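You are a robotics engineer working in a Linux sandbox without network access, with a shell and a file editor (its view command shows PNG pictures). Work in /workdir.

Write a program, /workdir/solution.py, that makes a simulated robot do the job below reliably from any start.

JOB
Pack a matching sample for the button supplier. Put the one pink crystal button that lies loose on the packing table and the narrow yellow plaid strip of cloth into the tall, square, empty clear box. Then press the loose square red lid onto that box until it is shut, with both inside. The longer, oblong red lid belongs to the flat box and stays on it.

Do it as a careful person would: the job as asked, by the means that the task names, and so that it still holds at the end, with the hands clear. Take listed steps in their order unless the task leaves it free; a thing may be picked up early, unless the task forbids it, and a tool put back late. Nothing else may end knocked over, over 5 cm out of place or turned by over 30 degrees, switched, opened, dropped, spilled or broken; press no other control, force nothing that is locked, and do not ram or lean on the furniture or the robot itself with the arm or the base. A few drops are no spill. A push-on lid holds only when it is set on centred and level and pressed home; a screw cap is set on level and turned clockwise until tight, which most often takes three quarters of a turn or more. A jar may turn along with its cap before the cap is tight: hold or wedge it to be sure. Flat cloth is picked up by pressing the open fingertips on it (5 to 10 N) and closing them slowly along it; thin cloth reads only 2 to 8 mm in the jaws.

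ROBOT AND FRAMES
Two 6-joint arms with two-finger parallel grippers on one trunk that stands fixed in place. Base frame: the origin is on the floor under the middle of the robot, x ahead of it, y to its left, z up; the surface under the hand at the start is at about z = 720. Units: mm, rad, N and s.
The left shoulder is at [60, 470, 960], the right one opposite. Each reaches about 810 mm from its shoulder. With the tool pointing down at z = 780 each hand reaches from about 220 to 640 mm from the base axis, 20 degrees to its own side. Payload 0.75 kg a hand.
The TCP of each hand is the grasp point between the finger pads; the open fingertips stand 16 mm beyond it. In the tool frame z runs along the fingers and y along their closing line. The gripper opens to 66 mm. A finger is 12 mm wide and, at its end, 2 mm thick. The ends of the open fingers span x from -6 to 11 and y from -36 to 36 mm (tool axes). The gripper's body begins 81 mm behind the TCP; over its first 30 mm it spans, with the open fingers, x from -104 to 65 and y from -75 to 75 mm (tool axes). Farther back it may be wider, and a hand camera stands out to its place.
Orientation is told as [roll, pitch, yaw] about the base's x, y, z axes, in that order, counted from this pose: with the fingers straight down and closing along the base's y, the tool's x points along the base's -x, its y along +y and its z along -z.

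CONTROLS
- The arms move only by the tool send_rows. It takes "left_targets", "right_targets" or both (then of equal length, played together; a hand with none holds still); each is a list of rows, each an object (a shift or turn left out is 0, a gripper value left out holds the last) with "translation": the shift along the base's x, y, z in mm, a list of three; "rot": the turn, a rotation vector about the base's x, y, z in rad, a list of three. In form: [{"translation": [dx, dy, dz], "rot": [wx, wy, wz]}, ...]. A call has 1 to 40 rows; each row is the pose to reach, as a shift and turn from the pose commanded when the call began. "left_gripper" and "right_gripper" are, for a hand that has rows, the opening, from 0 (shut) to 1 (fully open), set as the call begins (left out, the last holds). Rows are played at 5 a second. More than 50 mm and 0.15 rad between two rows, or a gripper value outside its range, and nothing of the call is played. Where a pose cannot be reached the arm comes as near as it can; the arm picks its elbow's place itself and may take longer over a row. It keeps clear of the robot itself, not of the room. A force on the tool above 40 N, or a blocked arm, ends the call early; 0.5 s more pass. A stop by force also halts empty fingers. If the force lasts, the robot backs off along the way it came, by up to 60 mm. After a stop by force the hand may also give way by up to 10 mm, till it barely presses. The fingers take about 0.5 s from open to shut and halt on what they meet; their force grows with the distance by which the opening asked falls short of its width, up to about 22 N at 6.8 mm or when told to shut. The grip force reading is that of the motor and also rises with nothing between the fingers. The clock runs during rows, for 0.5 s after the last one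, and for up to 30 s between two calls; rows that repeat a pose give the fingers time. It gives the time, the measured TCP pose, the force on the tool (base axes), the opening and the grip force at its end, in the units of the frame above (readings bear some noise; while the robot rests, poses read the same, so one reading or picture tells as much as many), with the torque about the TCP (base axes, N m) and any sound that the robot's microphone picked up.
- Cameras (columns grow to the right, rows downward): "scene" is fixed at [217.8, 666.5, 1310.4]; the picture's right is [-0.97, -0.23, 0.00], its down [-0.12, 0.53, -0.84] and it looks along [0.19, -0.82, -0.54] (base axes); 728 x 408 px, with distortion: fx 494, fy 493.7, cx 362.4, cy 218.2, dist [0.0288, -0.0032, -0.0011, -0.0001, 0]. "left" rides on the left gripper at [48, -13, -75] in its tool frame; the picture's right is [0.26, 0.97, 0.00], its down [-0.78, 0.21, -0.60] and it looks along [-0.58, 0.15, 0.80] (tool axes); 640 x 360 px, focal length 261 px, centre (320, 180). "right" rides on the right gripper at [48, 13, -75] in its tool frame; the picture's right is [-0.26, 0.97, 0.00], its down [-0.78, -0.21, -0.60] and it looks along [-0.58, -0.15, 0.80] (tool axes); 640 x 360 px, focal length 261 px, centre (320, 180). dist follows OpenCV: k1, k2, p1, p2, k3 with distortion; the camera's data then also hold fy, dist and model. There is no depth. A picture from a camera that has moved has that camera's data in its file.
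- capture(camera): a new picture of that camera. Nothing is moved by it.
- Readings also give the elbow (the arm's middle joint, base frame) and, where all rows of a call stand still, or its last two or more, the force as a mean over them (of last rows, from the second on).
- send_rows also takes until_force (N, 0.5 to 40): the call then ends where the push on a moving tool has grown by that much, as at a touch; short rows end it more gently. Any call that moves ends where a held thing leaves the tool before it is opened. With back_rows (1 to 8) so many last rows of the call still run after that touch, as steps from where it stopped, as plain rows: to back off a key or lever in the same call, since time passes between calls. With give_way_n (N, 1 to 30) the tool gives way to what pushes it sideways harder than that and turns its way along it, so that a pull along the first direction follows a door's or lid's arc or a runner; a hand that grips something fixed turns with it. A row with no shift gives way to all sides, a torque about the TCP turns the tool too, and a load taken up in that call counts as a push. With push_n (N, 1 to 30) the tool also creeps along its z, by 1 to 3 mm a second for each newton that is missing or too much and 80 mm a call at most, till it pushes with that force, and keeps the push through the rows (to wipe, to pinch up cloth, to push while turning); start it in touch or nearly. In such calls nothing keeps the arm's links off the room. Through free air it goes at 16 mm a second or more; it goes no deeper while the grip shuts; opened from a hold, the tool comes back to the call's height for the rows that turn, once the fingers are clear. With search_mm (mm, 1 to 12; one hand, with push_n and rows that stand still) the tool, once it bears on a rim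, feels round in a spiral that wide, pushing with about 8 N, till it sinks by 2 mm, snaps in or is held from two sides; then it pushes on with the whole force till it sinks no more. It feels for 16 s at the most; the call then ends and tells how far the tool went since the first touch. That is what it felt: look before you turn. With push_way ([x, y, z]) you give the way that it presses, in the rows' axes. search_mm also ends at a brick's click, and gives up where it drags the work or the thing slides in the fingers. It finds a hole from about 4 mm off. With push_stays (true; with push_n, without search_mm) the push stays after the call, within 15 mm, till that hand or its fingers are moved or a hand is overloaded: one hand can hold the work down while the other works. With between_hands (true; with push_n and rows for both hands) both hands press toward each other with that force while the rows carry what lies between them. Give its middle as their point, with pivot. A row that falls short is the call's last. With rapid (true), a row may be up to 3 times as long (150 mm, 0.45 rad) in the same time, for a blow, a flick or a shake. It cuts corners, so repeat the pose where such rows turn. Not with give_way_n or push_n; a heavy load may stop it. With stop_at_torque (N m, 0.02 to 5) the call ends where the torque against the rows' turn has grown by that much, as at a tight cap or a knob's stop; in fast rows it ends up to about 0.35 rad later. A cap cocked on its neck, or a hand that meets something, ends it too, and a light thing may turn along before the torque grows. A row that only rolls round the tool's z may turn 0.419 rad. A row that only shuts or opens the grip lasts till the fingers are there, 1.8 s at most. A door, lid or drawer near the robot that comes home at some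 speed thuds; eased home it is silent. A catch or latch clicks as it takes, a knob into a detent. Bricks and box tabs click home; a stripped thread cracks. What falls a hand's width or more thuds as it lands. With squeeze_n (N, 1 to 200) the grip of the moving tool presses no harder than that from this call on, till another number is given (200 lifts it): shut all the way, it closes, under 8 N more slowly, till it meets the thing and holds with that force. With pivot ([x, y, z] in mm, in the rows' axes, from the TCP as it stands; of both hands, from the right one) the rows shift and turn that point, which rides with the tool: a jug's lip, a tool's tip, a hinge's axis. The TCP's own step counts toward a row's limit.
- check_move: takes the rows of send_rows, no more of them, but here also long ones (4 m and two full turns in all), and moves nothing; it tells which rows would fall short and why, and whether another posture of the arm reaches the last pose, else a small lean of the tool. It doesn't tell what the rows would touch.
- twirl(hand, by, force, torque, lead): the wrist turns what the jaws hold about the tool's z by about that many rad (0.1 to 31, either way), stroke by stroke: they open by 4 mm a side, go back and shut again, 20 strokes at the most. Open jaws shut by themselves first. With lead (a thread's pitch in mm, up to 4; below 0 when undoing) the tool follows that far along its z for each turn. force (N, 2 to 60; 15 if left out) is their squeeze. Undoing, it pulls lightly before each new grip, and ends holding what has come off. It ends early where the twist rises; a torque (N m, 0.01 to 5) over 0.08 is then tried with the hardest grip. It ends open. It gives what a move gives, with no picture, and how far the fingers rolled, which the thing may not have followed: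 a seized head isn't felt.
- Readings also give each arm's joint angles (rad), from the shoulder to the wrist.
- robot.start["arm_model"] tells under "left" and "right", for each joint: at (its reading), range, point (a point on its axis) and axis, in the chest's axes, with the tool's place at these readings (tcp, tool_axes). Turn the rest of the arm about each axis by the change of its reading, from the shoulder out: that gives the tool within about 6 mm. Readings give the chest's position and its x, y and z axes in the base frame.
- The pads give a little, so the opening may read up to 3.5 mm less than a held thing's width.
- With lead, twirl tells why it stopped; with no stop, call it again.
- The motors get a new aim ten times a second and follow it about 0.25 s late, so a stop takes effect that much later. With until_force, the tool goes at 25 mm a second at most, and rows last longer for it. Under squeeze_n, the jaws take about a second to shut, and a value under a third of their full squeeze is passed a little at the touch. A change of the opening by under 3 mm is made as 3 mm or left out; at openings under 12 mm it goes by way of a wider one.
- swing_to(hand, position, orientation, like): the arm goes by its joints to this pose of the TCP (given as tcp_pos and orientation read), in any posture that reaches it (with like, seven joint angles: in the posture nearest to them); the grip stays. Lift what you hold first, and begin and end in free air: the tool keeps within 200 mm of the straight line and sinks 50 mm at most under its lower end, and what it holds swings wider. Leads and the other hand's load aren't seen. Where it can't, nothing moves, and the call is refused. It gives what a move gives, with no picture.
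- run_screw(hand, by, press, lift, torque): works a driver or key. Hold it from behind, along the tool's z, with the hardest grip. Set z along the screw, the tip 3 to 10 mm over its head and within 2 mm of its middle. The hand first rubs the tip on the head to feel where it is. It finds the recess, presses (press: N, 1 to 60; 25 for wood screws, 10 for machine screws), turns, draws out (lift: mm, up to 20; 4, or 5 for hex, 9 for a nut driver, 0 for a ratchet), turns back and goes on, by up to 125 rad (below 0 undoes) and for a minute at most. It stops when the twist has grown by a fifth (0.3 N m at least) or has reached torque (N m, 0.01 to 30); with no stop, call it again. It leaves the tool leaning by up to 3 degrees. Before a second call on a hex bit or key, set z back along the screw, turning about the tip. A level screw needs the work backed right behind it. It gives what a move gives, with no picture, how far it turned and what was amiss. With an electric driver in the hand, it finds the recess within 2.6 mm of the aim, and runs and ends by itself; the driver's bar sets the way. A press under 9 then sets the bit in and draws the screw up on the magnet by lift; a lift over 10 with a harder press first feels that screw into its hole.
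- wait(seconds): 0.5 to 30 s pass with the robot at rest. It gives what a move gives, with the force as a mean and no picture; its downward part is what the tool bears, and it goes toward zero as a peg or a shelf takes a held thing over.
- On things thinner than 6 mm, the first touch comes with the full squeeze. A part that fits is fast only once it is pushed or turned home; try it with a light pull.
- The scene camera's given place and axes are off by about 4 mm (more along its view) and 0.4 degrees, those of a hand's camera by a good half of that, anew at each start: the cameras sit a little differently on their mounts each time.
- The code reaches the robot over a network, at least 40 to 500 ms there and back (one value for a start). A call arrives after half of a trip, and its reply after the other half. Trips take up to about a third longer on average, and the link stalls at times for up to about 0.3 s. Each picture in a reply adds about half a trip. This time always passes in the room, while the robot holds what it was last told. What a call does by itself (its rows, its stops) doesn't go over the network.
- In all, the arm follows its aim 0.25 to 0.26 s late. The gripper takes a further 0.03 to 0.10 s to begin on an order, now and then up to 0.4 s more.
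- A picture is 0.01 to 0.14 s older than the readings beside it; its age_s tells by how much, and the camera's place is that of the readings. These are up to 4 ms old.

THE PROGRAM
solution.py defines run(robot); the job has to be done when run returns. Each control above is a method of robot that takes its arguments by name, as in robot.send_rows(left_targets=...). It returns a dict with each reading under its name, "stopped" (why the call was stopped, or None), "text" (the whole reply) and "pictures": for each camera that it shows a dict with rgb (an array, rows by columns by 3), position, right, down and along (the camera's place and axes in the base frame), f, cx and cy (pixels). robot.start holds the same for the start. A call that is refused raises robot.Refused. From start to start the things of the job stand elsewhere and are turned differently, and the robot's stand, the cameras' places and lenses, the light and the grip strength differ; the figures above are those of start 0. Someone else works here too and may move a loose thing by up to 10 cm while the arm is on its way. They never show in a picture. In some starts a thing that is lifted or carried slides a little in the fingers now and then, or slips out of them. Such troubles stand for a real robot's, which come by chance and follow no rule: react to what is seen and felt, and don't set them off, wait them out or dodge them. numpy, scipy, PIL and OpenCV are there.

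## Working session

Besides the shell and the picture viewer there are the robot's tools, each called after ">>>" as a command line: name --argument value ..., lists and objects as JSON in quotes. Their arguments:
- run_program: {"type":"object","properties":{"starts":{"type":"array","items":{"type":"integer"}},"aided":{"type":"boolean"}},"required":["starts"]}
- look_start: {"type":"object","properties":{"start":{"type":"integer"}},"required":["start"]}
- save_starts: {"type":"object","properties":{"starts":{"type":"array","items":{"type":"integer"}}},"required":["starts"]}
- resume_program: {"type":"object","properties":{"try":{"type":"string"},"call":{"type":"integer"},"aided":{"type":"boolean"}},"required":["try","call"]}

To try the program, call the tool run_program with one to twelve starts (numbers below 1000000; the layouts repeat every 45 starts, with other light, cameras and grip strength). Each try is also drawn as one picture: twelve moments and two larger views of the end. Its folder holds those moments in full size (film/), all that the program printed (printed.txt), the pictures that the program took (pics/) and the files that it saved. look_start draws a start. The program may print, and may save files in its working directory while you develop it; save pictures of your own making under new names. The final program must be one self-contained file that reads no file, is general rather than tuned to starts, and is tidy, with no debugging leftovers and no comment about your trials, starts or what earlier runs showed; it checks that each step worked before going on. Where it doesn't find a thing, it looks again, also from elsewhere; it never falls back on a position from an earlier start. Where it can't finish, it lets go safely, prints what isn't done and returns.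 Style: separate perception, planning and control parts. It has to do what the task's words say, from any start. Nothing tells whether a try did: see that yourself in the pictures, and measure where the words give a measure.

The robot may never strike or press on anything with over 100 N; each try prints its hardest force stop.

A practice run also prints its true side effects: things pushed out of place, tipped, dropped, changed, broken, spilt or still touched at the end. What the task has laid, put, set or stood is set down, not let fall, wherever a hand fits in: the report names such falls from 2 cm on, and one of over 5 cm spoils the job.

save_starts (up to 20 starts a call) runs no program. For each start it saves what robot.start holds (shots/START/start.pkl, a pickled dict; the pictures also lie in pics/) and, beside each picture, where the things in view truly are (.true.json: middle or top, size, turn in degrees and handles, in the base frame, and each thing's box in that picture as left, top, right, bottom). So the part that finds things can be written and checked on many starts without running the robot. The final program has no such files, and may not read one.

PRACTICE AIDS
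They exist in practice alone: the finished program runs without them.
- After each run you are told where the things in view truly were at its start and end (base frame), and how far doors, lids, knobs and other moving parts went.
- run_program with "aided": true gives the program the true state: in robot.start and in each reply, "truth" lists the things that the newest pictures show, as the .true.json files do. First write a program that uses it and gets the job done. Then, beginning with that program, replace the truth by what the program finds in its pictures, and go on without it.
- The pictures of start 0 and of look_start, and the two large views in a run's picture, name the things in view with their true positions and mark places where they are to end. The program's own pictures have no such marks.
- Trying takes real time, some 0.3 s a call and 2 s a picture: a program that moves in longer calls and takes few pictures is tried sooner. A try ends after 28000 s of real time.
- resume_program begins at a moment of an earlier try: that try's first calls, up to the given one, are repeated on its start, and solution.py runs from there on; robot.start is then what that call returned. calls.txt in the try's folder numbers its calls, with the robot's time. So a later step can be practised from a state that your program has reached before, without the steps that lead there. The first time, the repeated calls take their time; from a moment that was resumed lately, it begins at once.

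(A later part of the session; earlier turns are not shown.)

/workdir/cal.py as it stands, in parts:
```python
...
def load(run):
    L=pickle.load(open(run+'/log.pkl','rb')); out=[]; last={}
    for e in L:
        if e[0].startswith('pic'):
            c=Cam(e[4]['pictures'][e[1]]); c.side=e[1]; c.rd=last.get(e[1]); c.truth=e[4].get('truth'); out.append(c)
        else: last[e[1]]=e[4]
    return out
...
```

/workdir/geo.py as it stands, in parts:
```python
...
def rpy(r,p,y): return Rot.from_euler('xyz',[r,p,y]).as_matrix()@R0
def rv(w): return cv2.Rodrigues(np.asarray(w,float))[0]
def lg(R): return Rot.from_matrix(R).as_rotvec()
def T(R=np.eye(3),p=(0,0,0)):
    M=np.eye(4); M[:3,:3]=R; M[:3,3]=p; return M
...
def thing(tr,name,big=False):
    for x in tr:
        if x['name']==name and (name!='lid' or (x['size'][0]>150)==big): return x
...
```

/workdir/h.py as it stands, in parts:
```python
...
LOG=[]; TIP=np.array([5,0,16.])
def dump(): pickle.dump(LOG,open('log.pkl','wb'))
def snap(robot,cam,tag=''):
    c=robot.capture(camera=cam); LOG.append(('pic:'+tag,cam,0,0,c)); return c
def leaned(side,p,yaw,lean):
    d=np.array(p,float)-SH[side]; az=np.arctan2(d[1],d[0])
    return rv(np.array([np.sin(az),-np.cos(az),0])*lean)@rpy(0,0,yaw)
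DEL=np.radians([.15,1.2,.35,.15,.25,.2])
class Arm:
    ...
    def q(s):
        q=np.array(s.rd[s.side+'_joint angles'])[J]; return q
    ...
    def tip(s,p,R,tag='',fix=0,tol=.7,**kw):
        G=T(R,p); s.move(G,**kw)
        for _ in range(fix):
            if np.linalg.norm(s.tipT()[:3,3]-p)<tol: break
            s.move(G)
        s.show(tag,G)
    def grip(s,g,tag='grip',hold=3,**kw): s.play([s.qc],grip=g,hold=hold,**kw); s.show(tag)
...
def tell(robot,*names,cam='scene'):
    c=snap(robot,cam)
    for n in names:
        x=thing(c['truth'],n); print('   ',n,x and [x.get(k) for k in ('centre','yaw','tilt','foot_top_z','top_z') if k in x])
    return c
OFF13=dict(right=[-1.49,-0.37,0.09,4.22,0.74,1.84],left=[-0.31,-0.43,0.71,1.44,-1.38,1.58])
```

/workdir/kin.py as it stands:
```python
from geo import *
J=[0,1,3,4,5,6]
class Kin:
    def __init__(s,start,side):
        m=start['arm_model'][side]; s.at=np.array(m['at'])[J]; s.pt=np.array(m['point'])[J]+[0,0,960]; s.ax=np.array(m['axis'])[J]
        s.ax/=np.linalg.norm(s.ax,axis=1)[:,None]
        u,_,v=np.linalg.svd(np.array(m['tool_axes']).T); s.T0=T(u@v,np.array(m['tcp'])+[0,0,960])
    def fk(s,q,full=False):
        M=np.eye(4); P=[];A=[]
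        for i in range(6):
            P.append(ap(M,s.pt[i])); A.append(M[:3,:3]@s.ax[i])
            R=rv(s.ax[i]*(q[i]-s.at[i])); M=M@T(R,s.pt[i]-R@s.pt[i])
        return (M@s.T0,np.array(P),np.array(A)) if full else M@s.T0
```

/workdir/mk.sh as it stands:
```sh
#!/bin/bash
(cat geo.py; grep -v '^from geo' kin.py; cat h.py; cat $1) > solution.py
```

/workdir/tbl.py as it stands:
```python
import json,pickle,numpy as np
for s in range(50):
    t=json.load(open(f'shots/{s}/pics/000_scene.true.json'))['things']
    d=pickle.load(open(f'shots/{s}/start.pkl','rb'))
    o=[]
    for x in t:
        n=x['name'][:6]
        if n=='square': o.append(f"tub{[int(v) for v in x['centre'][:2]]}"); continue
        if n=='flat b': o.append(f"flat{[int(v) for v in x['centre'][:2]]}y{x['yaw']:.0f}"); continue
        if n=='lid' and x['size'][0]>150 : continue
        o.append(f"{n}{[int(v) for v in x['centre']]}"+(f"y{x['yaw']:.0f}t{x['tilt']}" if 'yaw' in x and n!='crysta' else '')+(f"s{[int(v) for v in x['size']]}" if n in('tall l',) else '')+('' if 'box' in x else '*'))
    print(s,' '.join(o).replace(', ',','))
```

View /workdir/start0/pics/000_scene.png

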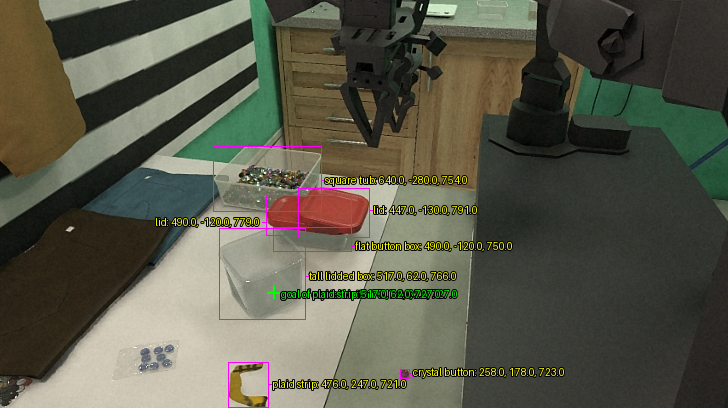

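```bash
cd /workdir && ls runs/014_start13 runs/014_start13/film | head -40; cat runs/014_start13/printed.txt | cut -c1-220 | head -70; python3 tbl.py | head -50
```

```text
runs/014_start13:
calls.txt
film
film.png
log.pkl
pics
printed.txt
solution.py

runs/014_start13/film:
00_0s.png
01_10s.png
02_23s.png
03_33s.png
04_50s.png
05_56s.png
06_61s.png
07_65s.png
08_82s.png
09_85s.png
10_95s.png
11_102s.png
in l t=10.4 tip=[426.  142.5 791.9] e=[ 0.2 -0.7 -0.1] r=[-0.  0.  0.] F=[-2.4, 2.2, 3.2] op=33.0 ff=0.1 
grip l t=12.5 tip=[425.8 141.1 792.5]  F=[-5.4, 7.2, 3.5] op=6.0 ff=24.6 
    tall lidded box [[440.0, 91.0, 767.0], 15.0, 0, [720.0, 813.0]]
    tall lidded box [[438.0, 95.0, 771.0], 14.0, 6, [719.0, 823.0]]
    tall lidded box [[349.0, 35.0, 770.0], 15.0, 5, [719.0, 822.0]]
    tall lidded box [[348.0, 33.0, 766.0], 14.0, 0, [720.0, 813.0]]
over r t=35.3 tip=[397.6 -70.4 807.8] e=[2.4 4.9 1.7] r=[ 0.9 -0.3  0.1] F=[3.6, 4.7, -6.4] op=33.0 ff=0.1 
down r t=37.1 tip=[395.1 -75.5 796.9] e=[-1.5 -0.5  2.8] r=[0.2 0.  0.2] F=[-0.9, 1.8, 9.3] op=32.8 ff=0.1 
grip r t=39.4 tip=[395.2 -75.3 796.9]  F=[0.4, 4.0, 8.4] op=11.0 ff=24.6 
    lid [[398.0, -133.0, 792.0], -90.0, 8, [775.0, 808.0]]
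    lid [[392.0, -135.0, 857.0], -90.0, 8, [840.0, 874.0]]
tilt r t=50.2 tip=[293.7   9.1 844.9] e=[ 1.  -0.2  0.4] r=[ 0.1 -0.2 -0.2] F=[3.0, 4.7, -7.2] op=11.0 ff=25.2 
    lid [[348.0, 23.0, 848.0], 14.0, 11, [823.0, 873.0]]
    tall lidded box [[312.0, -3.0, 766.0], 15.0, 0, [720.0, 813.0]]
hook r t=53.5 tip=[291.4   8.6 825.2] e=[-1.3 -0.7  0.7] r=[-0.2  0.2 -0. ] F=[-7.5, -18.6, 1.8] op=11.0 ff=25.0 
    lid [[346.0, 22.0, 828.0], 14.0, 10, [804.0, 852.0]]
    tall lidded box [[313.0, -3.0, 766.0], 14.0, 0, [720.0, 813.0]]
draw r t=56.0 tip=[303.4  24.7 823.6] e=[ 1.1 -1.1 -0.9] r=[-0.4  0.2 -0.2] F=[-10.3, -20.0, 2.4] op=11.0 ff=25.2 
    lid [[357.0, 38.0, 827.0], 14.0, 10, [804.0, 850.0]]
    tall lidded box [[318.0, 4.0, 766.0], 16.0, 0, [720.0, 813.0]]
level r t=58.0 tip=[304.8  28.7 825. ] e=[1.5 1.1 2.4] r=[ 0.4 -0.6 -0.2] F=[-11.0, -23.1, 4.6] op=11.0 ff=24.9 
    lid [[359.0, 42.0, 824.0], 14.0, 5, [809.0, 840.0]]
    tall lidded box [[318.0, 6.0, 767.0], 15.0, 1, [720.0, 814.0]]
z95 r t=59.4 tip=[305.2  30.2 825.5] e=[1.8 2.4 5.5] r=[ 0.9 -0.6 -0.4] F=[-10.9, -21.9, 6.3] op=11.0 ff=25.2 
    lid [[359.0, 43.0, 823.0], 14.0, 3, [810.0, 836.0]]
    tall lidded box [[319.0, 6.0, 767.0], 15.0, 1, [720.0, 814.0]]
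z92 r t=61.1 tip=[306.3  31.5 825.3] e=[2.9 3.8 8.3] r=[ 1.1 -0.8 -0.3] F=[-1.5, -5.2, 11.0] op=11.0 ff=25.2 
    lid [[360.0, 44.0, 823.0], 14.0, 3, [810.0, 837.0]]
    tall lidded box [[319.0, 8.0, 766.0], 14.0, 0, [720.0, 813.0]]
z89 r t=63.1 tip=[306.9  32.6 825. ] e=[ 3.5  4.8 11. ] r=[ 1.4 -0.9 -0.5] F=[2.0, 5.0, 15.6] op=11.0 ff=25.1 
    lid [[361.0, 45.0, 824.0], 14.0, 4, [809.0, 838.0]]
    tall lidded box [[320.0, 9.0, 766.0], 14.0, 0, [720.0, 813.0]]
grip r t=65.0 tip=[305.7  33.2 824.4]  F=[-2.3, -1.3, 13.5] op=29.5 ff=0.1 
    lid [[369.0, 48.0, 825.0], 14.0, 6, [807.0, 842.0]]
    tall lidded box [[327.0, 12.0, 766.0], 14.0, 0, [720.0, 813.0]]
    lid [[364.0, 47.0, 815.0], 16.0, 14, [786.0, 844.0]]
    tall lidded box [[327.0, 12.0, 766.0], 14.0, 0, [720.0, 813.0]]
z808 l t=82.2 tip=[366.7  47.2 819.2] e=[ 2.7  0.2 11.2] r=[-0.8 -0.8  0.1] F=[1.0, 0.6, 15.9] op=0.0 ff=19.5 
    lid [[366.0, 45.0, 815.0], 16.0, 14, [785.0, 844.0]]
z800 l t=84.6 tip=[368.7  43.3 818.4] e=[ 4.7 -3.7 18.4] r=[-1.6 -1.4  0.2] F=[-2.2, 5.5, 19.1] op=0.0 ff=19.4 
    lid [[368.0, 41.0, 814.0], 15.0, 14, [785.0, 844.0]]
z792 l t=87.7 tip=[370.9  42.5 819.1] e=[ 6.9 -4.5 27.1] r=[-2.3 -2.  -0.2] F=[-6.8, 13.9, 23.3] op=0.0 ff=19.5 
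    lid [[370.0, 40.0, 814.0], 15.0, 14, [785.0, 844.0]]
z784 l t=91.3 tip=[373.8  39.  818.2] e=[ 9.8 -8.  34.2] r=[-3.1 -2.8 -0.2] F=[-10.9, 19.9, 27.3] op=0.0 ff=19.8 
    lid [[373.0, 37.0, 814.0], 14.0, 15, [784.0, 843.0]]
z776 l t=95.4 tip=[375.7  37.9 818.3] e=[11.7 -9.1 42.3] r=[-3.8 -3.4  0. ] F=[-7.0, 14.8, 33.8] op=0.0 ff=19.4 
    lid [[375.0, 36.0, 814.0], 14.0, 15, [784.0, 843.0]]
up l t=97.8 tip=[362.6  46.  871.1] e=[-1.4 -1.   1.1] r=[-0.1 -0.1  0.3] F=[0.4, 0.0, -8.0] op=0.0 ff=20.3 
    lid [[372.0, 38.0, 814.0], 15.0, 14, [785.0, 843.0]]
    tall lidded box [[328.0, 5.0, 766.0], 15.0, 0, [720.0, 813.0]]
0 crysta[258,178,723] tall l[517,62,766]y139t0s[117,117,93] plaid [476,247,721] lid[447,-130,791]y-90t7 flat[490,-120]y0 tub[640,-280]
1 crysta[213,145,723] tall l[440,90,766]y141t0s[117,117,93] plaid [426,297,721] lid[397,-80,791]y-90t7 flat[440,-70]y0 lilac [553,287,723]y-6t2 lilac [564,261,723]y26t2* lilac [566,280,723]y4t0 lilac [567,296,723]y-76t0 lilac [578,268,723]y86t0* small [584,287,724] lilac [581,301,723]y-36t0* lilac [586,287,723]y-86t0* lilac [596,275,723]y-28t1* lilac [484,474,729]y42t12
2 crysta[335,68,723] tall l[521,65,766]y4t0s[117,117,93] plaid [426,247,721] lid[397,-130,791]y-90t7 flat[440,-120]y0 lilac [553,237,723]y-6t2 lilac [564,211,723]y26t2 lilac [566,230,723]y4t0 lilac [567,246,723]y-76t0 lilac [578,218,723]y86t0 small [584,237,724] lilac [581,251,723]y-36t0 lilac [586,237,723]y-86t0 lilac [595,225,723]y-28t1 lilac [484,424,729]y42t12
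3 crysta[449,107,723] tall l[366,-21,766]y67t0s[117,117,93] plaid [426,197,721] lid[397,-180,791]y-90t7 flat[440,-170]y0 lilac [553,187,723]y-6t2 lilac [564,161,723]y26t2 lilac [566,180,723]y4t0 lilac [567,196,723]y-76t0 lilac [578,168,723]y86t0 small [584,187,724] lilac [586,187,723]y-86t0 lilac [581,201,723]y-36t0 lilac [595,175,723]y-28t1 tub[590,-330]
4 crysta[377,161,723] tall l[524,120,766]y-178t0s[117,117,93] plaid [426,247,721] lid[397,-130,791]y-90t7 flat[440,-120]y0 lilac [553,237,723]y-6t2* lilac [564,211,723]y26t2* lilac [566,230,723]y4t0* lilac [567,246,723]y-76t0* lilac [484,424,729]y42t12* lilac [475,434,728]y84t2* lilac [498,426,732]y-13t21* lilac [578,218,723]y86t0* lilac [581,251,723]y-36t0* small [584,237,724]*
5 crysta[473,184,723] tall l[580,79,766]y154t0s[117,117,93] plaid [476,297,721] lid[447,-80,791]y-90t7 flat[490,-70]y0 lilac [603,287,723]y-6t2* lilac [614,261,723]y26t2* lilac [616,280,723]y4t0* lilac [617,296,723]y-76t0* lilac [628,268,723]y86t0* small [634,287,724]* lilac [631,301,723]y-36t0* lilac [636,287,723]y-86t0* lilac [646,275,723]y-28t1* tub[640,-230]
6 crysta[389,148,723] tall l[527,-24,766]y-157t0s[117,117,93] plaid [426,197,721] lid[397,-180,791]y-90t7 flat[440,-170]y0 lilac [553,187,723]y-6t2 lilac [564,161,723]y26t2 lilac [566,180,723]y4t0 lilac [567,196,723]y-76t0 lilac [578,168,723]y86t0 small [584,187,724] lilac [581,201,723]y-36t0 lilac [586,187,723]y-86t0 lilac [595,175,723]y-28t1* lilac [484,374,729]y42t12
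7 crysta[397,56,723] tall l[501,70,766]y-6t0s[117,117,93] plaid [426,197,721] lid[397,-180,791]y-90t7 flat[440,-170]y0 lilac [552,187,723]y-6t2 lilac [564,162,723]y26t2 lilac [566,180,723]y5t0 lilac [567,197,723]y-76t0 lilac [578,168,723]y86t0 small [584,187,724] lilac [581,201,723]y-36t0 lilac [484,374,729]y42t12 lilac [586,187,723]y-86t0 lilac [475,384,728]y84t2
8 crysta[374,159,723] tall l[572,40,766]y-56t0s[117,117,93] plaid [426,247,721] lid[397,-130,791]y-90t7 flat[440,-120]y0 lilac [552,237,723]y-6t2 lilac [564,212,723]y26t2 tub[590,-280] lilac [566,230,723]y5t0 lilac [578,218,723]y86t0 lilac [567,247,723]y-76t0 small [584,237,724] lilac [586,237,723]y-86t0 lilac [581,251,723]y-36t0 lilac [595,225,723]y-28t1
9 crysta[346,253,723] tall l[329,31,766]y53t0s[117,117,93] plaid [426,247,721] lid[397,-130,791]y-90t7 flat[440,-120]y0
10 crysta[339,354,723] tall l[372,72,766]y99t0s[117,117,93] plaid [426,297,721] lid[397,-80,791]y-90t7 flat[440,-70]y0 lilac [564,261,723]y26t2* lilac [553,287,723]y-6t2 lilac [566,280,723]y4t0 lilac [567,296,723]y-76t0 small [584,287,724] lilac [586,287,723]y-86t0* lilac [581,301,723]y-36t0*
11 crysta[302,30,723] tall l[596,-19,766]y78t0s[117,117,93] plaid [476,197,721] lid[447,-180,791]y-90t7 flat[490,-170]y0 lilac [603,187,723]y-6t2 lilac [614,161,723]y26t2 lilac [616,180,723]y4t0 lilac [617,196,723]y-76t0 lilac [628,168,723]y86t0 small [634,187,724] lilac [636,187,723]y-86t0 lilac [631,201,723]y-36t0 lilac [645,175,723]y-28t1
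12 crysta[230,176,723] tall l[476,68,766]y127t0s[117,117,93] plaid [476,247,721] lid[447,-130,791]y-90t7 flat[490,-120]y0
13 crysta[287,88,723] tall l[440,90,766]y15t0s[117,117,93] plaid [426,247,721] lid[397,-130,791]y-90t7 flat[440,-120]y0 tub[590,-280]
14 crysta[273,156,723] tall l[541,115,766]y-126t0s[117,117,93] plaid [426,297,721] lid[397,-80,791]y-90t7 flat[440,-70]y0
15 crysta[327,201,723] tall l[381,36,766]y-78t0s[117,117,93] plaid [426,197,721] lid[397,-180,791]y-90t7 flat[440,-170]y0 lilac [552,187,723]y-6t2* lilac [564,162,723]y26t2 lilac [566,180,723]y5t0* lilac [567,197,723]y-76t0* lilac [578,168,723]y86t0 lilac [581,201,723]y-36t0 small [584,187,724] lilac [586,187,723]y-86t0 lilac [595,175,723]y-28t1 lilac [475,384,728]y84t2*
16 crysta[351,173,723] tall l[346,56,766]y-146t0s[117,117,93] plaid [426,247,721] lid[397,-130,791]y-90t7 flat[440,-120]y0 tub[590,-280] lilac [552,237,723]y-6t2* lilac [564,212,723]y26t2* lilac [566,230,723]y5t0* lilac [567,247,723]y-76t0* lilac [578,218,723]y86t0* small [584,237,724]* lilac [586,237,723]y-86t0* lilac [581,251,723]y-36t0* lilac [595,225,723]y-28t1*
17 crysta[454,170,723] tall l[561,40,766]y-178t0s[117,117,93] plaid [426,247,721] lid[397,-130,791]y-90t7 flat[440,-120]y0 lilac [553,237,723]y-6t2 lilac [564,211,723]y26t2 lilac [566,230,723]y4t0 lilac [567,246,723]y-76t0 lilac [578,218,723]y86t0 small [584,237,724] lilac [581,251,723]y-36t0 lilac [586,237,723]y-86t0 lilac [595,225,723]y-28t1 lilac [484,424,729]y42t12*
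18 crysta[294,8,723] tall l[429,-23,766]y42t0s[117,117,93] plaid [426,197,721] lid[397,-180,791]y-90t7 flat[440,-170]y0
19 crysta[388,203,723] tall l[415,79,766]y100t0s[117,117,93] plaid [426,247,721] lid[397,-130,791]y-90t7 flat[440,-120]y0 tub[590,-280]
20 crysta[316,104,723] tall l[527,109,766]y-117t0s[117,117,93] plaid [426,297,721] lid[397,-80,791]y-90t7 flat[440,-70]y0 tub[590,-230] lilac [552,287,723]y-6t2 lilac [564,262,723]y26t2 lilac [566,280,723]y5t0 lilac [567,297,723]y-76t0 lilac [578,268,723]y86t0 small [584,287,724] lilac [581,301,723]y-36t0 lilac [586,287,723]y-86t0 lilac [595,275,723]y-28t1
21 crysta[389,302,723] tall l[452,77,766]y106t0s[117,117,93] plaid [426,247,721] lid[397,-130,791]y-90t7 flat[440,-120]y0 tub[590,-280] lilac [552,237,723]y-6t2* lilac [564,212,723]y26t2*
22 crysta[403,158,723] tall l[509,98,766]y-168t0s[117,117,93] plaid [426,297,721] lid[397,-80,791]y-90t7 flat[440,-70]y0 lilac [552,287,723]y-6t2* lilac [564,262,723]y26t2* lilac [566,280,723]y5t0* lilac [567,297,723]y-76t0* lilac [578,268,723]y86t0* small [584,287,724]* lilac [581,301,723]y-36t0* lilac [586,287,723]y-86t0* lilac [595,275,723]y-28t1* tub[590,-230]
23 crysta[398,230,723] tall l[434,4,766]y-132t0s[117,117,93] plaid [476,197,721] lid[447,-180,791]y-90t7 flat[490,-170]y0 lilac [603,187,723]y-6t2* lilac [614,161,723]y26t2* lilac [616,180,723]y4t0* lilac [617,196,723]y-76t0* lilac [628,168,723]y86t0* small [634,187,724]* lilac [636,187,723]y-86t0* lilac [631,201,723]y-36t0* lilac [645,175,723]y-28t1* tub[640,-330]
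24 crysta[287,251,723] tall l[490,94,766]y-76t0s[117,117,93] plaid [426,247,721] lid[397,-130,791]y-90t7 flat[440,-120]y0 tub[590,-280] lilac [553,237,723]y-6t2* lilac [564,211,723]y26t2* lilac [566,230,723]y4t0* lilac [567,246,723]y-76t0* lilac [578,218,723]y86t0* small [584,237,724] lilac [586,237,723]y-86t0* lilac [581,251,723]y-36t0* lilac [595,225,723]y-28t1*
25 crysta[307,193,723] tall l[494,102,766]y-52t0s[117,117,93] plaid [426,247,721] lid[397,-130,791]y-90t7 flat[440,-120]y0 lilac [553,237,723]y-6t2 lilac [564,211,723]y26t2 lilac [566,230,723]y4t0 lilac [567,246,723]y-76t0 lilac [578,218,723]y86t0 lilac [484,424,729]y42t12* lilac [581,251,723]y-36t0 small [584,237,724] lilac [475,434,728]y84t2* lilac [586,237,723]y-86t0
26 crysta[315,120,723] tall l[571,137,766]y140t0s[117,117,93] plaid [476,297,721] lid[447,-80,791]y-90t7 flat[490,-70]y0 lilac [603,287,723]y-6t2 lilac [614,261,723]y26t2 lilac [616,280,723]y4t0 lilac [617,296,723]y-76t0 lilac [628,268,723]y86t0 small [634,287,724] tub[640,-230] lilac [631,301,723]y-36t0 lilac [636,287,723]y-86t0 lilac [646,275,723]y-28t1
27 crysta[411,128,723] tall l[551,72,766]y8t0s[117,117,93] plaid [426,197,721] lid[397,-180,791]y-90t7 flat[440,-170]y0 tub[590,-330] lilac [564,161,723]y26t2
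28 crysta[340,207,723] tall l[388,4,766]y-137t0s[117,117,93] plaid [426,197,721] lid[397,-180,791]y-90t7 flat[440,-170]y0 lilac [552,187,723]y-6t2 lilac [564,162,723]y26t2 lilac [566,180,723]y5t0 lilac [567,197,723]y-76t0 lilac [578,168,723]y86t0 small [584,187,724] lilac [581,201,723]y-36t0 lilac [586,187,723]y-86t0 lilac [595,175,723]y-28t1 narrow[581,325,722]*
29 crysta[386,187,723] tall l[325,71,766]y67t0s[117,117,93] plaid [426,247,721] lid[397,-130,791]y-90t7 flat[440,-120]y0 lilac [553,237,723]y-6t2* lilac [564,211,723]y26t2* lilac [566,230,723]y4t0* lilac [567,246,723]y-76t0* lilac [578,218,723]y86t0* small [584,237,724]* lilac [581,251,723]y-36t0* lilac [586,237,723]y-86t0* lilac [595,225,723]y-28t1* lilac [498,426,732]y-13t21
30 crysta[209,87,723] tall l[496,101,766]y61t0s[117,117,93] plaid [426,247,721] lid[397,-130,791]y-90t7 flat[440,-120]y0 lilac [552,237,723]y-6t2 lilac [564,212,723]y26t2 lilac [566,230,723]y5t0 tub[590,-280] lilac [578,218,723]y86t0 lilac [567,247,723]y-76t0 small [584,237,724] lilac [586,237,723]y-86t0 lilac [581,251,723]y-36t0 lilac [595,225,723]y-28t1
31 crysta[214,114,723] tall l[494,84,766]y-44t0s[117,117,93] plaid [426,247,721] lid[397,-130,791]y-90t7 flat[440,-120]y0 lilac [553,237,723]y-6t2 lilac [564,211,723]y26t2 lilac [566,230,723]y4t0 lilac [578,218,723]y86t0 lilac [567,246,723]y-76t0 small [584,237,724] lilac [586,237,723]y-86t0 lilac [581,251,723]y-36t0 lilac [595,225,723]y-28t1
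32 crysta[391,126,723] tall l[497,28,766]y72t0s[117,117,93] plaid [476,247,721] lid[447,-130,791]y-90t7
33 crysta[390,89,723] tall l[531,50,766]y71t0s[117,117,93] plaid [476,247,721] lid[447,-130,791]y-90t7 flat[490,-120]y0 lilac [603,237,723]y-6t2 lilac [614,211,723]y26t2 lilac [616,230,723]y4t0 lilac [617,246,723]y-76t0 lilac [628,218,723]y86t0 small [634,237,724] lilac [631,251,723]y-36t0 lilac [636,237,723]y-86t0 lilac [525,434,728]y84t2 lilac [548,426,732]y-13t21
34 tall l[398,107,766]y7t0s[117,117,93] plaid [426,297,721] lid[397,-80,791]y-90t7 flat[440,-70]y0 tub[590,-230] lilac [552,287,723]y-6t2 lilac [564,262,723]y26t2 lilac [566,280,723]y5t0 lilac [567,297,723]y-76t0 lilac [578,268,723]y86t0 small [584,287,724] lilac [581,301,723]y-36t0 lilac [586,287,723]y-86t0 lilac [595,275,723]y-28t1 lilac [475,484,728]y84t2*
35 crysta[483,193,723] tall l[510,86,766]y69t0s[117,117,93] plaid [476,297,721] lid[447,-80,791]y-90t7 flat[490,-70]y0 tub[640,-230] lilac [603,287,723]y-6t2 lilac [614,261,723]y26t2
36 crysta[208,107,723] tall l[524,92,766]y-68t0s[117,117,93] plaid [426,247,721] lid[397,-130,791]y-90t7 flat[440,-120]y0 lilac [552,237,723]y-6t2 lilac [564,212,723]y26t2 lilac [566,230,723]y5t0 lilac [578,218,723]y86t0 lilac [567,247,723]y-76t0 small [584,237,724] lilac [586,237,723]y-86t0 lilac [581,251,723]y-36t0 lilac [595,225,723]y-28t1 lilac [484,424,729]y42t12
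37 crysta[507,239,723] tall l[569,83,766]y-120t0s[117,117,93] plaid [478,245,721] lid[447,-130,791]y-90t7 lilac [603,237,723]y-6t2 lilac [614,211,723]y26t2 lilac [616,230,723]y4t0 lilac [617,246,723]y-76t0* lilac [628,218,723]y86t0 small [634,237,724] lilac [631,251,723]y-36t0* lilac [636,237,723]y-86t0* lilac [645,225,723]y-28t1* flat[490,-120]y0 narrow[631,375,722]*
38 crysta[362,101,723] tall l[365,-38,766]y-85t0s[117,117,93] plaid [426,197,721] lid[397,-180,791]y-90t7 flat[440,-170]y0 lilac [552,187,723]y-6t2* lilac [564,162,723]y26t2 lilac [566,180,723]y5t0 lilac [567,197,723]y-76t0 lilac [578,168,723]y86t0 tub[590,-330] small [584,187,724] lilac [586,187,723]y-86t0 lilac [581,201,723]y-36t0 lilac [595,175,723]y-28t1
39 crysta[197,226,723] tall l[320,100,766]y150t0s[117,117,93] plaid [426,247,721] lid[397,-130,791]y-90t7 flat[440,-120]y0 tub[590,-280]
40 crysta[405,64,723] tall l[518,89,766]y-82t0s[117,117,93] plaid [476,247,721] lid[447,-130,791]y-90t7 flat[490,-120]y0
41 crysta[369,242,723] tall l[598,68,766]y101t0s[117,117,93] plaid [476,247,721] lid[447,-130,791]y-90t7 flat[490,-120]y0 tub[640,-280]
42 crysta[397,164,723] tall l[411,29,766]y-16t0s[117,117,93] plaid [476,197,721] lid[447,-180,791]y-90t7 flat[490,-170]y0 tub[640,-330]
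43 crysta[284,166,723] tall l[546,66,766]y-8t0s[117,117,93] plaid [476,247,721] lid[447,-130,791]y-90t7 flat[490,-120]y0 lilac [603,237,723]y-6t2 lilac [614,211,723]y26t2 lilac [616,230,723]y4t0 lilac [617,246,723]y-76t0 lilac [628,218,723]y86t0 small [634,237,724] lilac [631,251,723]y-36t0 lilac [636,237,723]y-86t0 tub[640,-280] lilac [645,225,723]y-28t1
44 crysta[339,203,723] tall l[384,42,766]y-145t0s[117,117,93] plaid [426,247,721] lid[397,-130,791]y-90t7 flat[440,-120]y0 lilac [564,211,723]y26t2 lilac [553,237,723]y-6t2 lilac [566,230,723]y4t0 lilac [578,218,723]y86t0* lilac [567,246,723]y-76t0 small [584,237,724] lilac [586,237,723]y-86t0* lilac [581,251,723]y-36t0* lilac [595,225,723]y-28t1* tub[590,-280]
45 crysta[258,178,723] tall l[517,62,766]y139t0s[117,117,93] plaid [476,247,721] lid[447,-130,791]y-90t7 flat[490,-120]y0 lilac [602,237,723]y-6t2 lilac [614,212,723]y26t2 lilac [616,230,723]y5t0 lilac [628,218,723]y86t0 lilac [617,247,723]y-76t0 small [634,237,724] lilac [636,237,723]y-86t0 lilac [631,251,723]y-36t0 lilac [645,225,723]y-28t1
46 crysta[213,145,723] tall l[440,90,766]y141t0s[117,117,93] plaid [426,297,721] lid[397,-80,791]y-90t7 flat[440,-70]y0
47 crysta[335,68,723] tall l[521,65,766]y4t0s[117,117,93] plaid [426,247,721] lid[397,-130,791]y-90t7 flat[440,-120]y0 tub[590,-280]
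48 crysta[449,107,723] tall l[366,-21,766]y67t0s[117,117,93] plaid [426,197,721] lid[397,-180,791]y-90t7 flat[440,-170]y0 lilac [553,187,723]y-6t2 lilac [564,161,723]y26t2 lilac [566,180,723]y4t0 lilac [578,168,723]y86t0 lilac [567,196,723]y-76t0 small [584,187,724] lilac [586,187,723]y-86t0 lilac [581,201,723]y-36t0 lilac [595,175,723]y-28t1 lilac [484,374,729]y42t12
49 crysta[377,161,723] tall l[524,120,766]y-178t0s[117,117,93] plaid [426,247,721] lid[397,-130,791]y-90t7 flat[440,-120]y0 lilac [553,237,723]y-6t2 lilac [564,211,723]y26t2 lilac [566,230,723]y4t0 lilac [567,246,723]y-76t0 lilac [578,218,723]y86t0 small [584,237,724] lilac [581,251,723]y-36t0 lilac [586,237,723]y-86t0 lilac [595,225,723]y-28t1 lilac [484,424,729]y42t12
```

```bash
cd /workdir && cat >> h.py <<'EOF'
def restore(robot,run,call,off,st):
    log=pickle.load(open(f'/workdir/runs/{run}/log.pkl','rb'))[:call]; LOG.extend(log); A={}
    for side in ('left','right'):
        rds=[e for e in log if e[0]=='']; robot_start=rds[-1][4]
        a=Arm.__new__(Arm); a.r=robot; a.side=side; a.rd=robot_start; a.K=Kin(st,side); a.off=np.radians(off[side])
        mine=[e for e in rds if e[1]==side]; a.qc=mine[-1][2] if mine else a.q()
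        a.s=np.clip(np.round((a.qc-a.q())/DEL),-1,1); a.mid=a.qc-a.q()-a.s*DEL; A[side]=a
    return A['left'],A['right']
EOF
cat > e8.py <<'EOF'
def run(robot):
    st=pickle.load(open('/workdir/shots/13/start.pkl','rb'))
    L,R=restore(robot,'014_start13',34,OFF13,st)
    B='tall lidded box'; go=lambda A,G,tag,**k:A.tip(G[:3,3],G[:3,:3],tag,**k); Z=lambda a:rv([0,0,np.radians(a)])
    try:
        c=tell(robot,'lid',B); print(thing(c['truth'],'lid'),thing(c['truth'],B))
        box=T(Z(15),[312,-3,720])
        H=T(Z(90))@T(rpy(0,0,0),[0,55.5,5])
        u=-np.array([1,1,0])/2**.5; ax=np.cross([0,0,1],u)
        P=lambda d,z,t: box@T(rv(ax*np.radians(t)),u*d+[0,0,z])@H
        go(R,P(7,125,8),'tilt',fix=2); tell(robot,'lid',B)
        go(R,P(9,103,8),'hook',step=4,fix=1); tell(robot,'lid',B)
        go(R,P(-12,103,8),'draw',step=3); tell(robot,'lid',B)
        go(R,P(-14,97,2),'level',step=2,rstep=.02,free=False); tell(robot,'lid',B)
        for z in (93,90,87):
            go(R,P(-14,z,0),'z%d'%z,step=3,free=False); tell(robot,'lid',B)
        R.grip(.45); tell(robot,'lid',B)
        go(R,P(-14,130,0),'',step=8); c=tell(robot,'lid',B)
        R.tip([280,-400,1000],rpy(0,0,0)); x,y,_=thing(c['truth'],'lid')['centre']
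        Q=leaned('right',[x,y,0],.9,.0)
        R.tip([x,y,870],Q,grip=0,fix=1); R.tip([x,y,830],Q,'',fix=2,step=10); 
        for z in (808,800,792,784,776):
            R.tip([x,y,z],Q,'z%d'%z,step=3,free=False); tell(robot,'lid')
        R.tip([x,y,870],Q,'up',step=10); tell(robot,'lid',B)
        R.tip([280,-400,1000],rpy(0,0,0))
    finally: dump()
EOF
./mk.sh e8.py
```

```text
(no output)
```

>>> resume_program --try "014_start13" --call 34 --aided true

```text
start 13: the program ran to its end; ended at 104 s after 41 calls; force stops 0; side effects: lidded tub was pushed out of place; picture: runs/015_start13/film.png
truly, at the start (base frame, mm): crystal button middle [287.0, 88.0, 723.0], turned -108.0 degrees; tall lidded box middle [440.0, 90.0, 766.0], turned 15.0 degrees; plaid strip middle [426.0, 247.0, 721.0], its own corners [[383.0, 273.0, 721.0], [416.0, 204.0, 724.0], [451.0, 218.0, 721.0], [445.0, 254.0, 721.0]], 100% lying open; lid middle [397.0, -130.0, 791.0], turned -90.0 degrees; lid middle [440.0, -120.0, 779.0], turned 0.0 degrees; flat button box middle [440.0, -120.0, 750.0], turned 0.0 degrees; square tub middle [590.0, -280.0, 754.0], turned -90.0 degrees
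truly, at the end (base frame, mm): crystal button middle [287.0, 88.0, 723.0], turned -108.0 degrees; tall lidded box middle [335.0, 22.0, 766.0], turned 14.0 degrees; plaid strip middle [426.0, 247.0, 721.0], its own corners [[383.0, 273.0, 721.0], [416.0, 204.0, 724.0], [451.0, 218.0, 721.0], [445.0, 254.0, 721.0]], 100% lying open; lilac crystal button middle [475.0, 434.0, 728.0], turned 84.0 degrees; lilac crystal button middle [474.0, 449.0, 728.0], turned 55.0 degrees; lilac crystal button middle [484.0, 424.0, 729.0], turned 42.0 degrees; lilac crystal button middle [489.0, 437.0, 729.0], turned -66.0 degrees; crystal button middle [473.0, 484.0, 727.0], turned -24.0 degrees; lilac crystal button middle [488.0, 450.0, 730.0], turned 84.0 degrees; lilac crystal button middle [498.0, 426.0, 732.0], turned -13.0 degrees; narrow zip bag of seven lilac buttons middle [504.0, 438.0, 735.0], its own corners [[457.0, 461.0, 730.0], [460.0, 409.0, 729.0], [553.0, 414.0, 738.0], [549.0, 467.0, 739.0]], 100% lying open; crystal button middle [474.0, 499.0, 727.0], turned -37.0 degrees; lilac crystal button middle [501.0, 445.0, 732.0], turned -43.0 degrees; crystal button middle [491.0, 484.0, 727.0], turned 5.0 degrees; lilac crystal button middle [501.0, 480.0, 733.0], turned -53.0 degrees; lilac crystal button middle [507.0, 432.0, 727.0], turned -59.0 degrees
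2, 1.4] op=11.0 ff=24.8 
    lid [[317.0, 3.0, 824.0], 14.0, 11, [799.0, 848.0]]
    tall lidded box [[318.0, 5.0, 766.0], 15.0, 0, [720.0, 813.0]]
level r t=62.0 tip=[265.5  -4.7 819.9] e=[ 0.2  0.7 -0.7] r=[ 0.  -0.2 -0.5] F=[-7.9, -18.9, 1.1] op=11.0 ff=25.0 
    lid [[320.0, 8.0, 819.0], 14.0, 5, [803.0, 835.0]]
    tall lidded box [[320.0, 9.0, 766.0], 14.0, 0, [720.0, 813.0]]
z93 r t=63.2 tip=[265.8  -5.4 816.6] e=[ 0.4 -0.2 -1.4] r=[ 0.  -0.2 -0.6] F=[-7.8, -18.3, 0.8] op=11.0 ff=24.5 
    lid [[320.0, 8.0, 815.0], 14.0, 3, [802.0, 828.0]]
    tall lidded box [[320.0, 9.0, 766.0], 14.0, 0, [720.0, 813.0]]
z90 r t=64.5 tip=[266.5  -2.9 817.1] e=[1.1 2.3 2.1] r=[ 0.3 -0.2 -0.5] F=[-7.5, -14.6, 5.1] op=11.0 ff=25.2 
    lid [[321.0, 10.0, 815.0], 14.0, 3, [802.0, 828.0]]
    tall lidded box [[321.0, 10.0, 766.0], 14.0, 0, [720.0, 813.0]]
z87 r t=65.9 tip=[267.9  -1.3 816. ] e=[2.5 4.  4. ] r=[ 0.9 -0.3 -0.6] F=[2.1, 9.8, 12.0] op=11.0 ff=25.0 
    lid [[322.0, 11.0, 813.0], 14.0, 2, [802.0, 823.0]]
    tall lidded box [[322.0, 11.0, 766.0], 14.0, 0, [720.0, 813.0]]
grip r t=67.7 tip=[267.8  -0.9 815.7]  F=[3.3, 10.6, 12.0] op=29.6 ff=0.0 
    lid [[330.0, 14.0, 812.0], 14.0, 2, [802.0, 823.0]]
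    tall lidded box [[330.0, 14.0, 766.0], 14.0, 0, [720.0, 813.0]]
    lid [[330.0, 13.0, 813.0], 15.0, 0, [804.0, 821.0]]
    tall lidded box [[330.0, 14.0, 766.0], 14.0, 0, [720.0, 813.0]]
z808 r t=84.9 tip=[329.4  15.8 815.5] e=[-0.6  2.8  7.5] r=[ 0.7 -0.1 -0. ] F=[5.6, 12.5, 13.5] op=0.0 ff=19.3  heard: snap
    lid [[330.0, 15.0, 811.0], 15.0, 0, [803.0, 820.0]]
z800 r t=87.1 tip=[330.4  17.7 816.4] e=[ 0.4  4.7 16.4] r=[ 1.6 -0.6 -0.1] F=[2.8, 10.3, 20.4] op=0.0 ff=19.8 
    lid [[331.0, 16.0, 811.0], 15.0, 0, [803.0, 820.0]]
z792 r t=90.0 tip=[331.1  18.8 815.7] e=[ 1.1  5.8 23.7] r=[ 2.2 -0.9  0. ] F=[-5.6, -8.5, 22.3] op=0.0 ff=19.4 
    lid [[332.0, 17.0, 811.0], 15.0, 0, [803.0, 820.0]]
z784 r t=93.2 tip=[334.1  23.  816.2] e=[ 4.1 10.  32.2] r=[ 3.1 -1.4  0.1] F=[-10.4, -18.8, 24.6] op=0.0 ff=19.6 
    lid [[335.0, 21.0, 811.0], 15.0, 0, [803.0, 820.0]]
z776 r t=97.1 tip=[335.6  24.9 816. ] e=[ 5.6 11.9 40. ] r=[ 3.9 -2.  -0. ] F=[-3.0, -3.5, 34.1] op=0.0 ff=20.1 
    lid [[336.0, 23.0, 811.0], 15.0, 0, [803.0, 820.0]]
up r t=99.5 tip=[330.1  12.9 869.2] e=[ 0.1 -0.1 -0.8] r=[-0.1 -0.  -0.2] F=[-1.4, 0.3, -8.8] op=0.0 ff=19.4 
    lid [[335.0, 22.0, 811.0], 14.0, 0, [803.0, 820.0]]
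    tall lidded box [[335.0, 22.0, 766.0], 14.0, 0, [720.0, 813.0]]
```

```bash
cd /workdir && head -14 runs/015_start13/printed.txt | cut -c1-700
python3 - <<'EOF'
import pickle
log=pickle.load(open('/workdir/runs/015_start13/log.pkl','rb'))
for e in log:
    if e[0]=='' and 'snap' in e[4]['text']: print(e[4]['text']); print({k:v for k,v in e[4].items() if k not in('text','truth')}.keys())
EOF
```

```text
    lid [[348.0, 23.0, 848.0], 14.0, 11, [824.0, 873.0]]
    tall lidded box [[312.0, -3.0, 766.0], 15.0, 0, [720.0, 813.0]]
{'name': 'lid', 'centre': [348.0, 23.0, 848.0], 'size': [125.0, 125.0, 17.0], 'yaw': 14.0, 'tilt': 11, 'foot_top_z': [824.0, 873.0]} {'name': 'tall lidded box', 'centre': [312.0, -3.0, 766.0], 'size': [117.0, 117.0, 93.0], 'yaw': 15.0, 'tilt': 0, 'foot_top_z': [720.0, 813.0]}
tilt r t=54.0 tip=[254.4 -25.4 843.8] e=[-0.4 -1.7 -0.7] r=[-0.3  0.1  0. ] F=[-7.7, -15.5, -0.5] op=11.0 ff=25.4 
    lid [[308.0, -11.0, 846.0], 14.0, 10, [822.0, 870.0]]
    tall lidded box [[312.0, -3.0, 766.0], 15.0, 0, [720.0, 813.0]]
hook r t=57.3 tip=[252.7 -25.1 822.3] e=[-1.   0.4 -0.2] r=[-0.1  0.2  0.3] F=[2.3, 3.6, 3.8] op=11.0 ff=25.1 
    lid [[307.0, -11.0, 825.0], 14.0, 11, [801.0, 850.0]]
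    tall lidded box [[312.0, -3.0, 766.0], 15.0, 0, [720.0, 813.0]]
draw r t=59.9 tip=[262.5 -10.  820.6] e=[-1.7 -2.7 -1.9] r=[-0.5 -0.   0.3] F=[-7.1, -16.2, 1.4] op=11.0 ff=24.8 
    lid [[317.0, 3.0, 824.0], 14.0, 11, [799.0, 848.0]]
    tall lidded box [[318.0, 5.0, 766.0], 15.0, 0, [720.0, 813.0]]
level r t=62.0 tip=[265.5  -4.7 819.9] e=[ 0.2  0.7 -0.7] r=[ 0.  -0.2 -0.5] F=[-7.9, -18.9, 1.1] op=11.0 ff=25.0 
    lid [[320.0, 8.0, 819.0], 14.0, 5, [803.0, 835.0]]
time_s: 84.9
left_tcp_pos: [285.2, 404.3, 1033.1]
left_orientation: [0.002, -0.019, -0.031]
left_force: [-0.7, 1.1, -0.4]
left_moment: [0.07, -0.04, -0.01]
left_opening: 65.8
left_finger_force: 0.1
left_joint angles: [0.29, -0.419, 0.0, 2.075, -0.007, 1.47, 0.258]
left_elbow: [-5.0, 489.1, 1258.1]
right_tcp_pos: [333.3, 22.1, 829.4]
right_orientation: [-0.063, -0.03, 0.978]
right_force: [5.6, 12.5, 13.5]
right_moment: [-0.35, 0.3, -0.05]
right_opening: 0.0
right_finger_force: 19.3
right_joint angles: [1.087, 0.878, 0.0, 0.955, -0.068, 1.29, 0.127]
right_elbow: [184.9, -232.0, 1105.9]
right joints allow a turn about the tool's z of: [2.793, -3.142]
chest position: [-0.2, 0.0, 960.0]
chest axes: [[1.0, 0.0, 0.0002], [0.0, 1.0, 0.0001], [-0.0002, -0.0001, 1.0]]
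heard: snap
dict_keys(['stopped', 'time_s', 'left_tcp_pos', 'left_orientation', 'left_force', 'left_moment', 'left_opening', 'left_finger_force', 'left_joint angles', 'left_elbow', 'right_tcp_pos', 'right_orientation', 'right_force', 'right_moment', 'right_opening', 'right_finger_force', 'right_joint angles', 'right_elbow', "right joints allow a turn about the tool's z of", 'chest position', 'chest axes', 'heard', 'pictures'])
```

View /workdir/runs/015_start13/film.png

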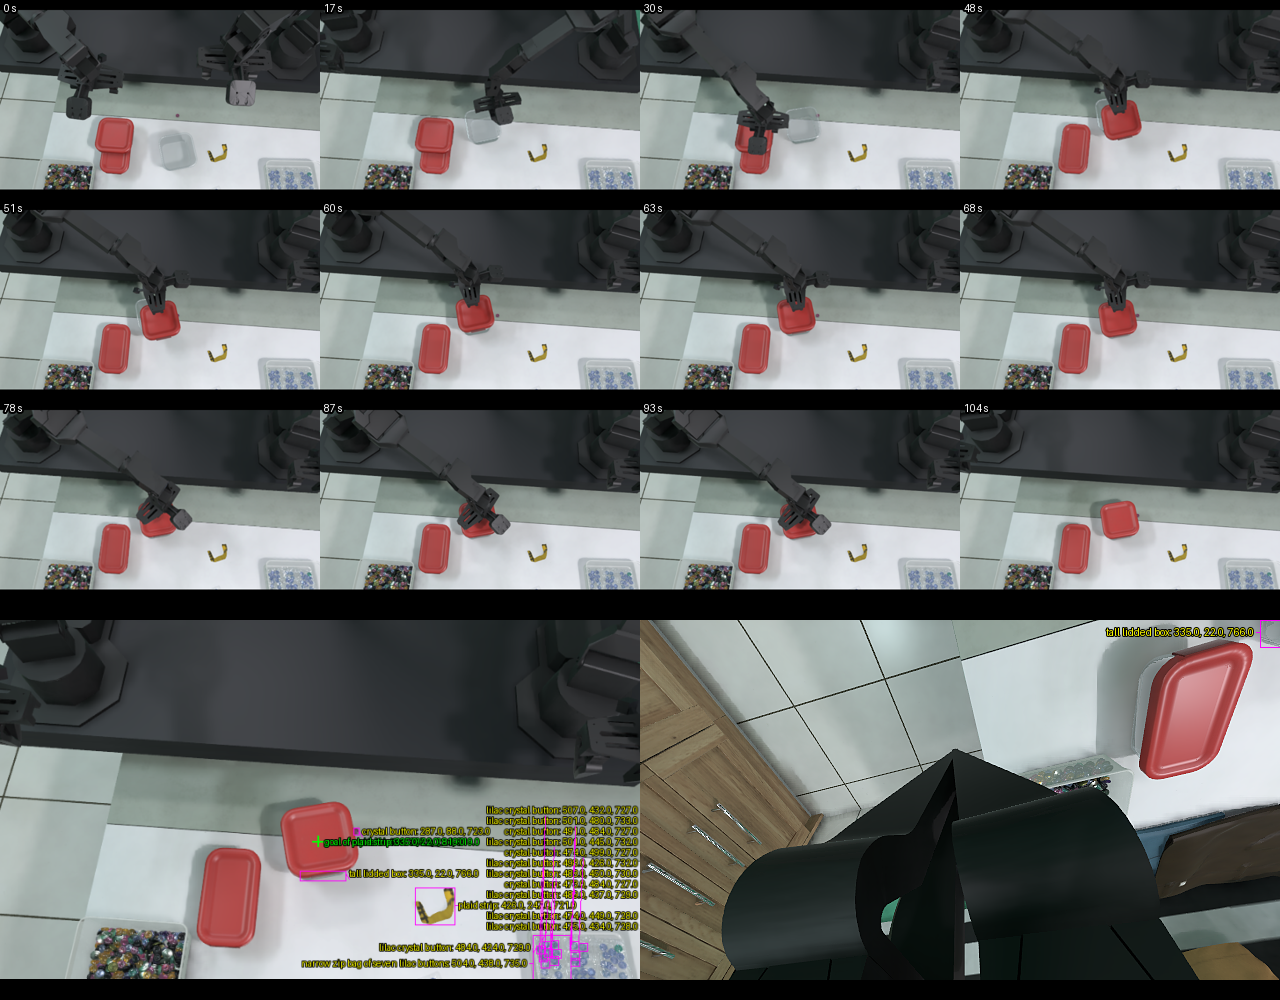

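```bash
cd /workdir && cat > e9.py <<'EOF'
def run(robot):
    L=Arm(robot,'left',OFF13['left'],robot.start); R=Arm(robot,'right',OFF13['right'],robot.start)
    B='tall lidded box'; Z=lambda a:rv([0,0,np.radians(a)]); BT='crystal button'
    def bt():
        c=snap(robot,'left'); print('   ',[(x['name'][:5],x['centre']) for x in c['truth'] if x['name'] in (BT,B,'plaid strip') and x['centre'][1]<400])
    try:
        R.tip([280,-400,1000],rpy(0,0,0))
        Q=rpy(0,0,0)
        L.tip([287,88,830],Q,'',grip=.55,fix=1); bt()
        L.tip([287,88,750],Q,'b750',fix=1,step=15); bt()
        L.tip([287,88,728],Q,'b728',fix=2,step=6); bt()
        L.tip([287,88,718],Q,'b718',step=3,free=False); bt()
        L.grip(0,hold=5); bt()
        L.tip([287,88,750],Q,'up',step=6); bt()
        L.tip([287,88,850],Q,'',step=20)
        L.tip([440,90,850],Q,'over',step=20,fix=1); bt()
        L.tip([440,90,760],Q,'760',step=12,fix=1); bt()
        L.tip([440,90,740],Q,'740',step=5); bt()
        L.tip([440,90,732],Q,'732',step=4,free=False); bt()
        L.grip(.4); bt()
        L.tip([440,90,860],Q,'',step=15); bt()
        L.tip([426,247,830],Q,'',grip=1,fix=1); bt()
        L.tip([426,247,770],Q,'',grip=1,fix=1); bt()
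        print(thing(LOG[-1][4]['truth'],'plaid strip'))
        for x,y in ((215,145),(197,226),(180,100),(160,100)):
            for yaw in (0,1.57,-1.57):
                G=T(rpy(0,0,yaw),[x,y,720])@T(p=-TIP); C=L.K.fk(L.qc)
                H=G.copy(); H[2,3]=950
                rows=[dict(translation=(X[:3,3]-C[:3,3]).tolist(),rot=lg(X[:3,:3]@C[:3,:3].T).tolist()) for X in (H,G)]
                print(x,y,yaw,robot.check_move(left_targets=rows)['text'][:300])
    finally: dump()
EOF
./mk.sh e9.py
```

```text
(no output)
```

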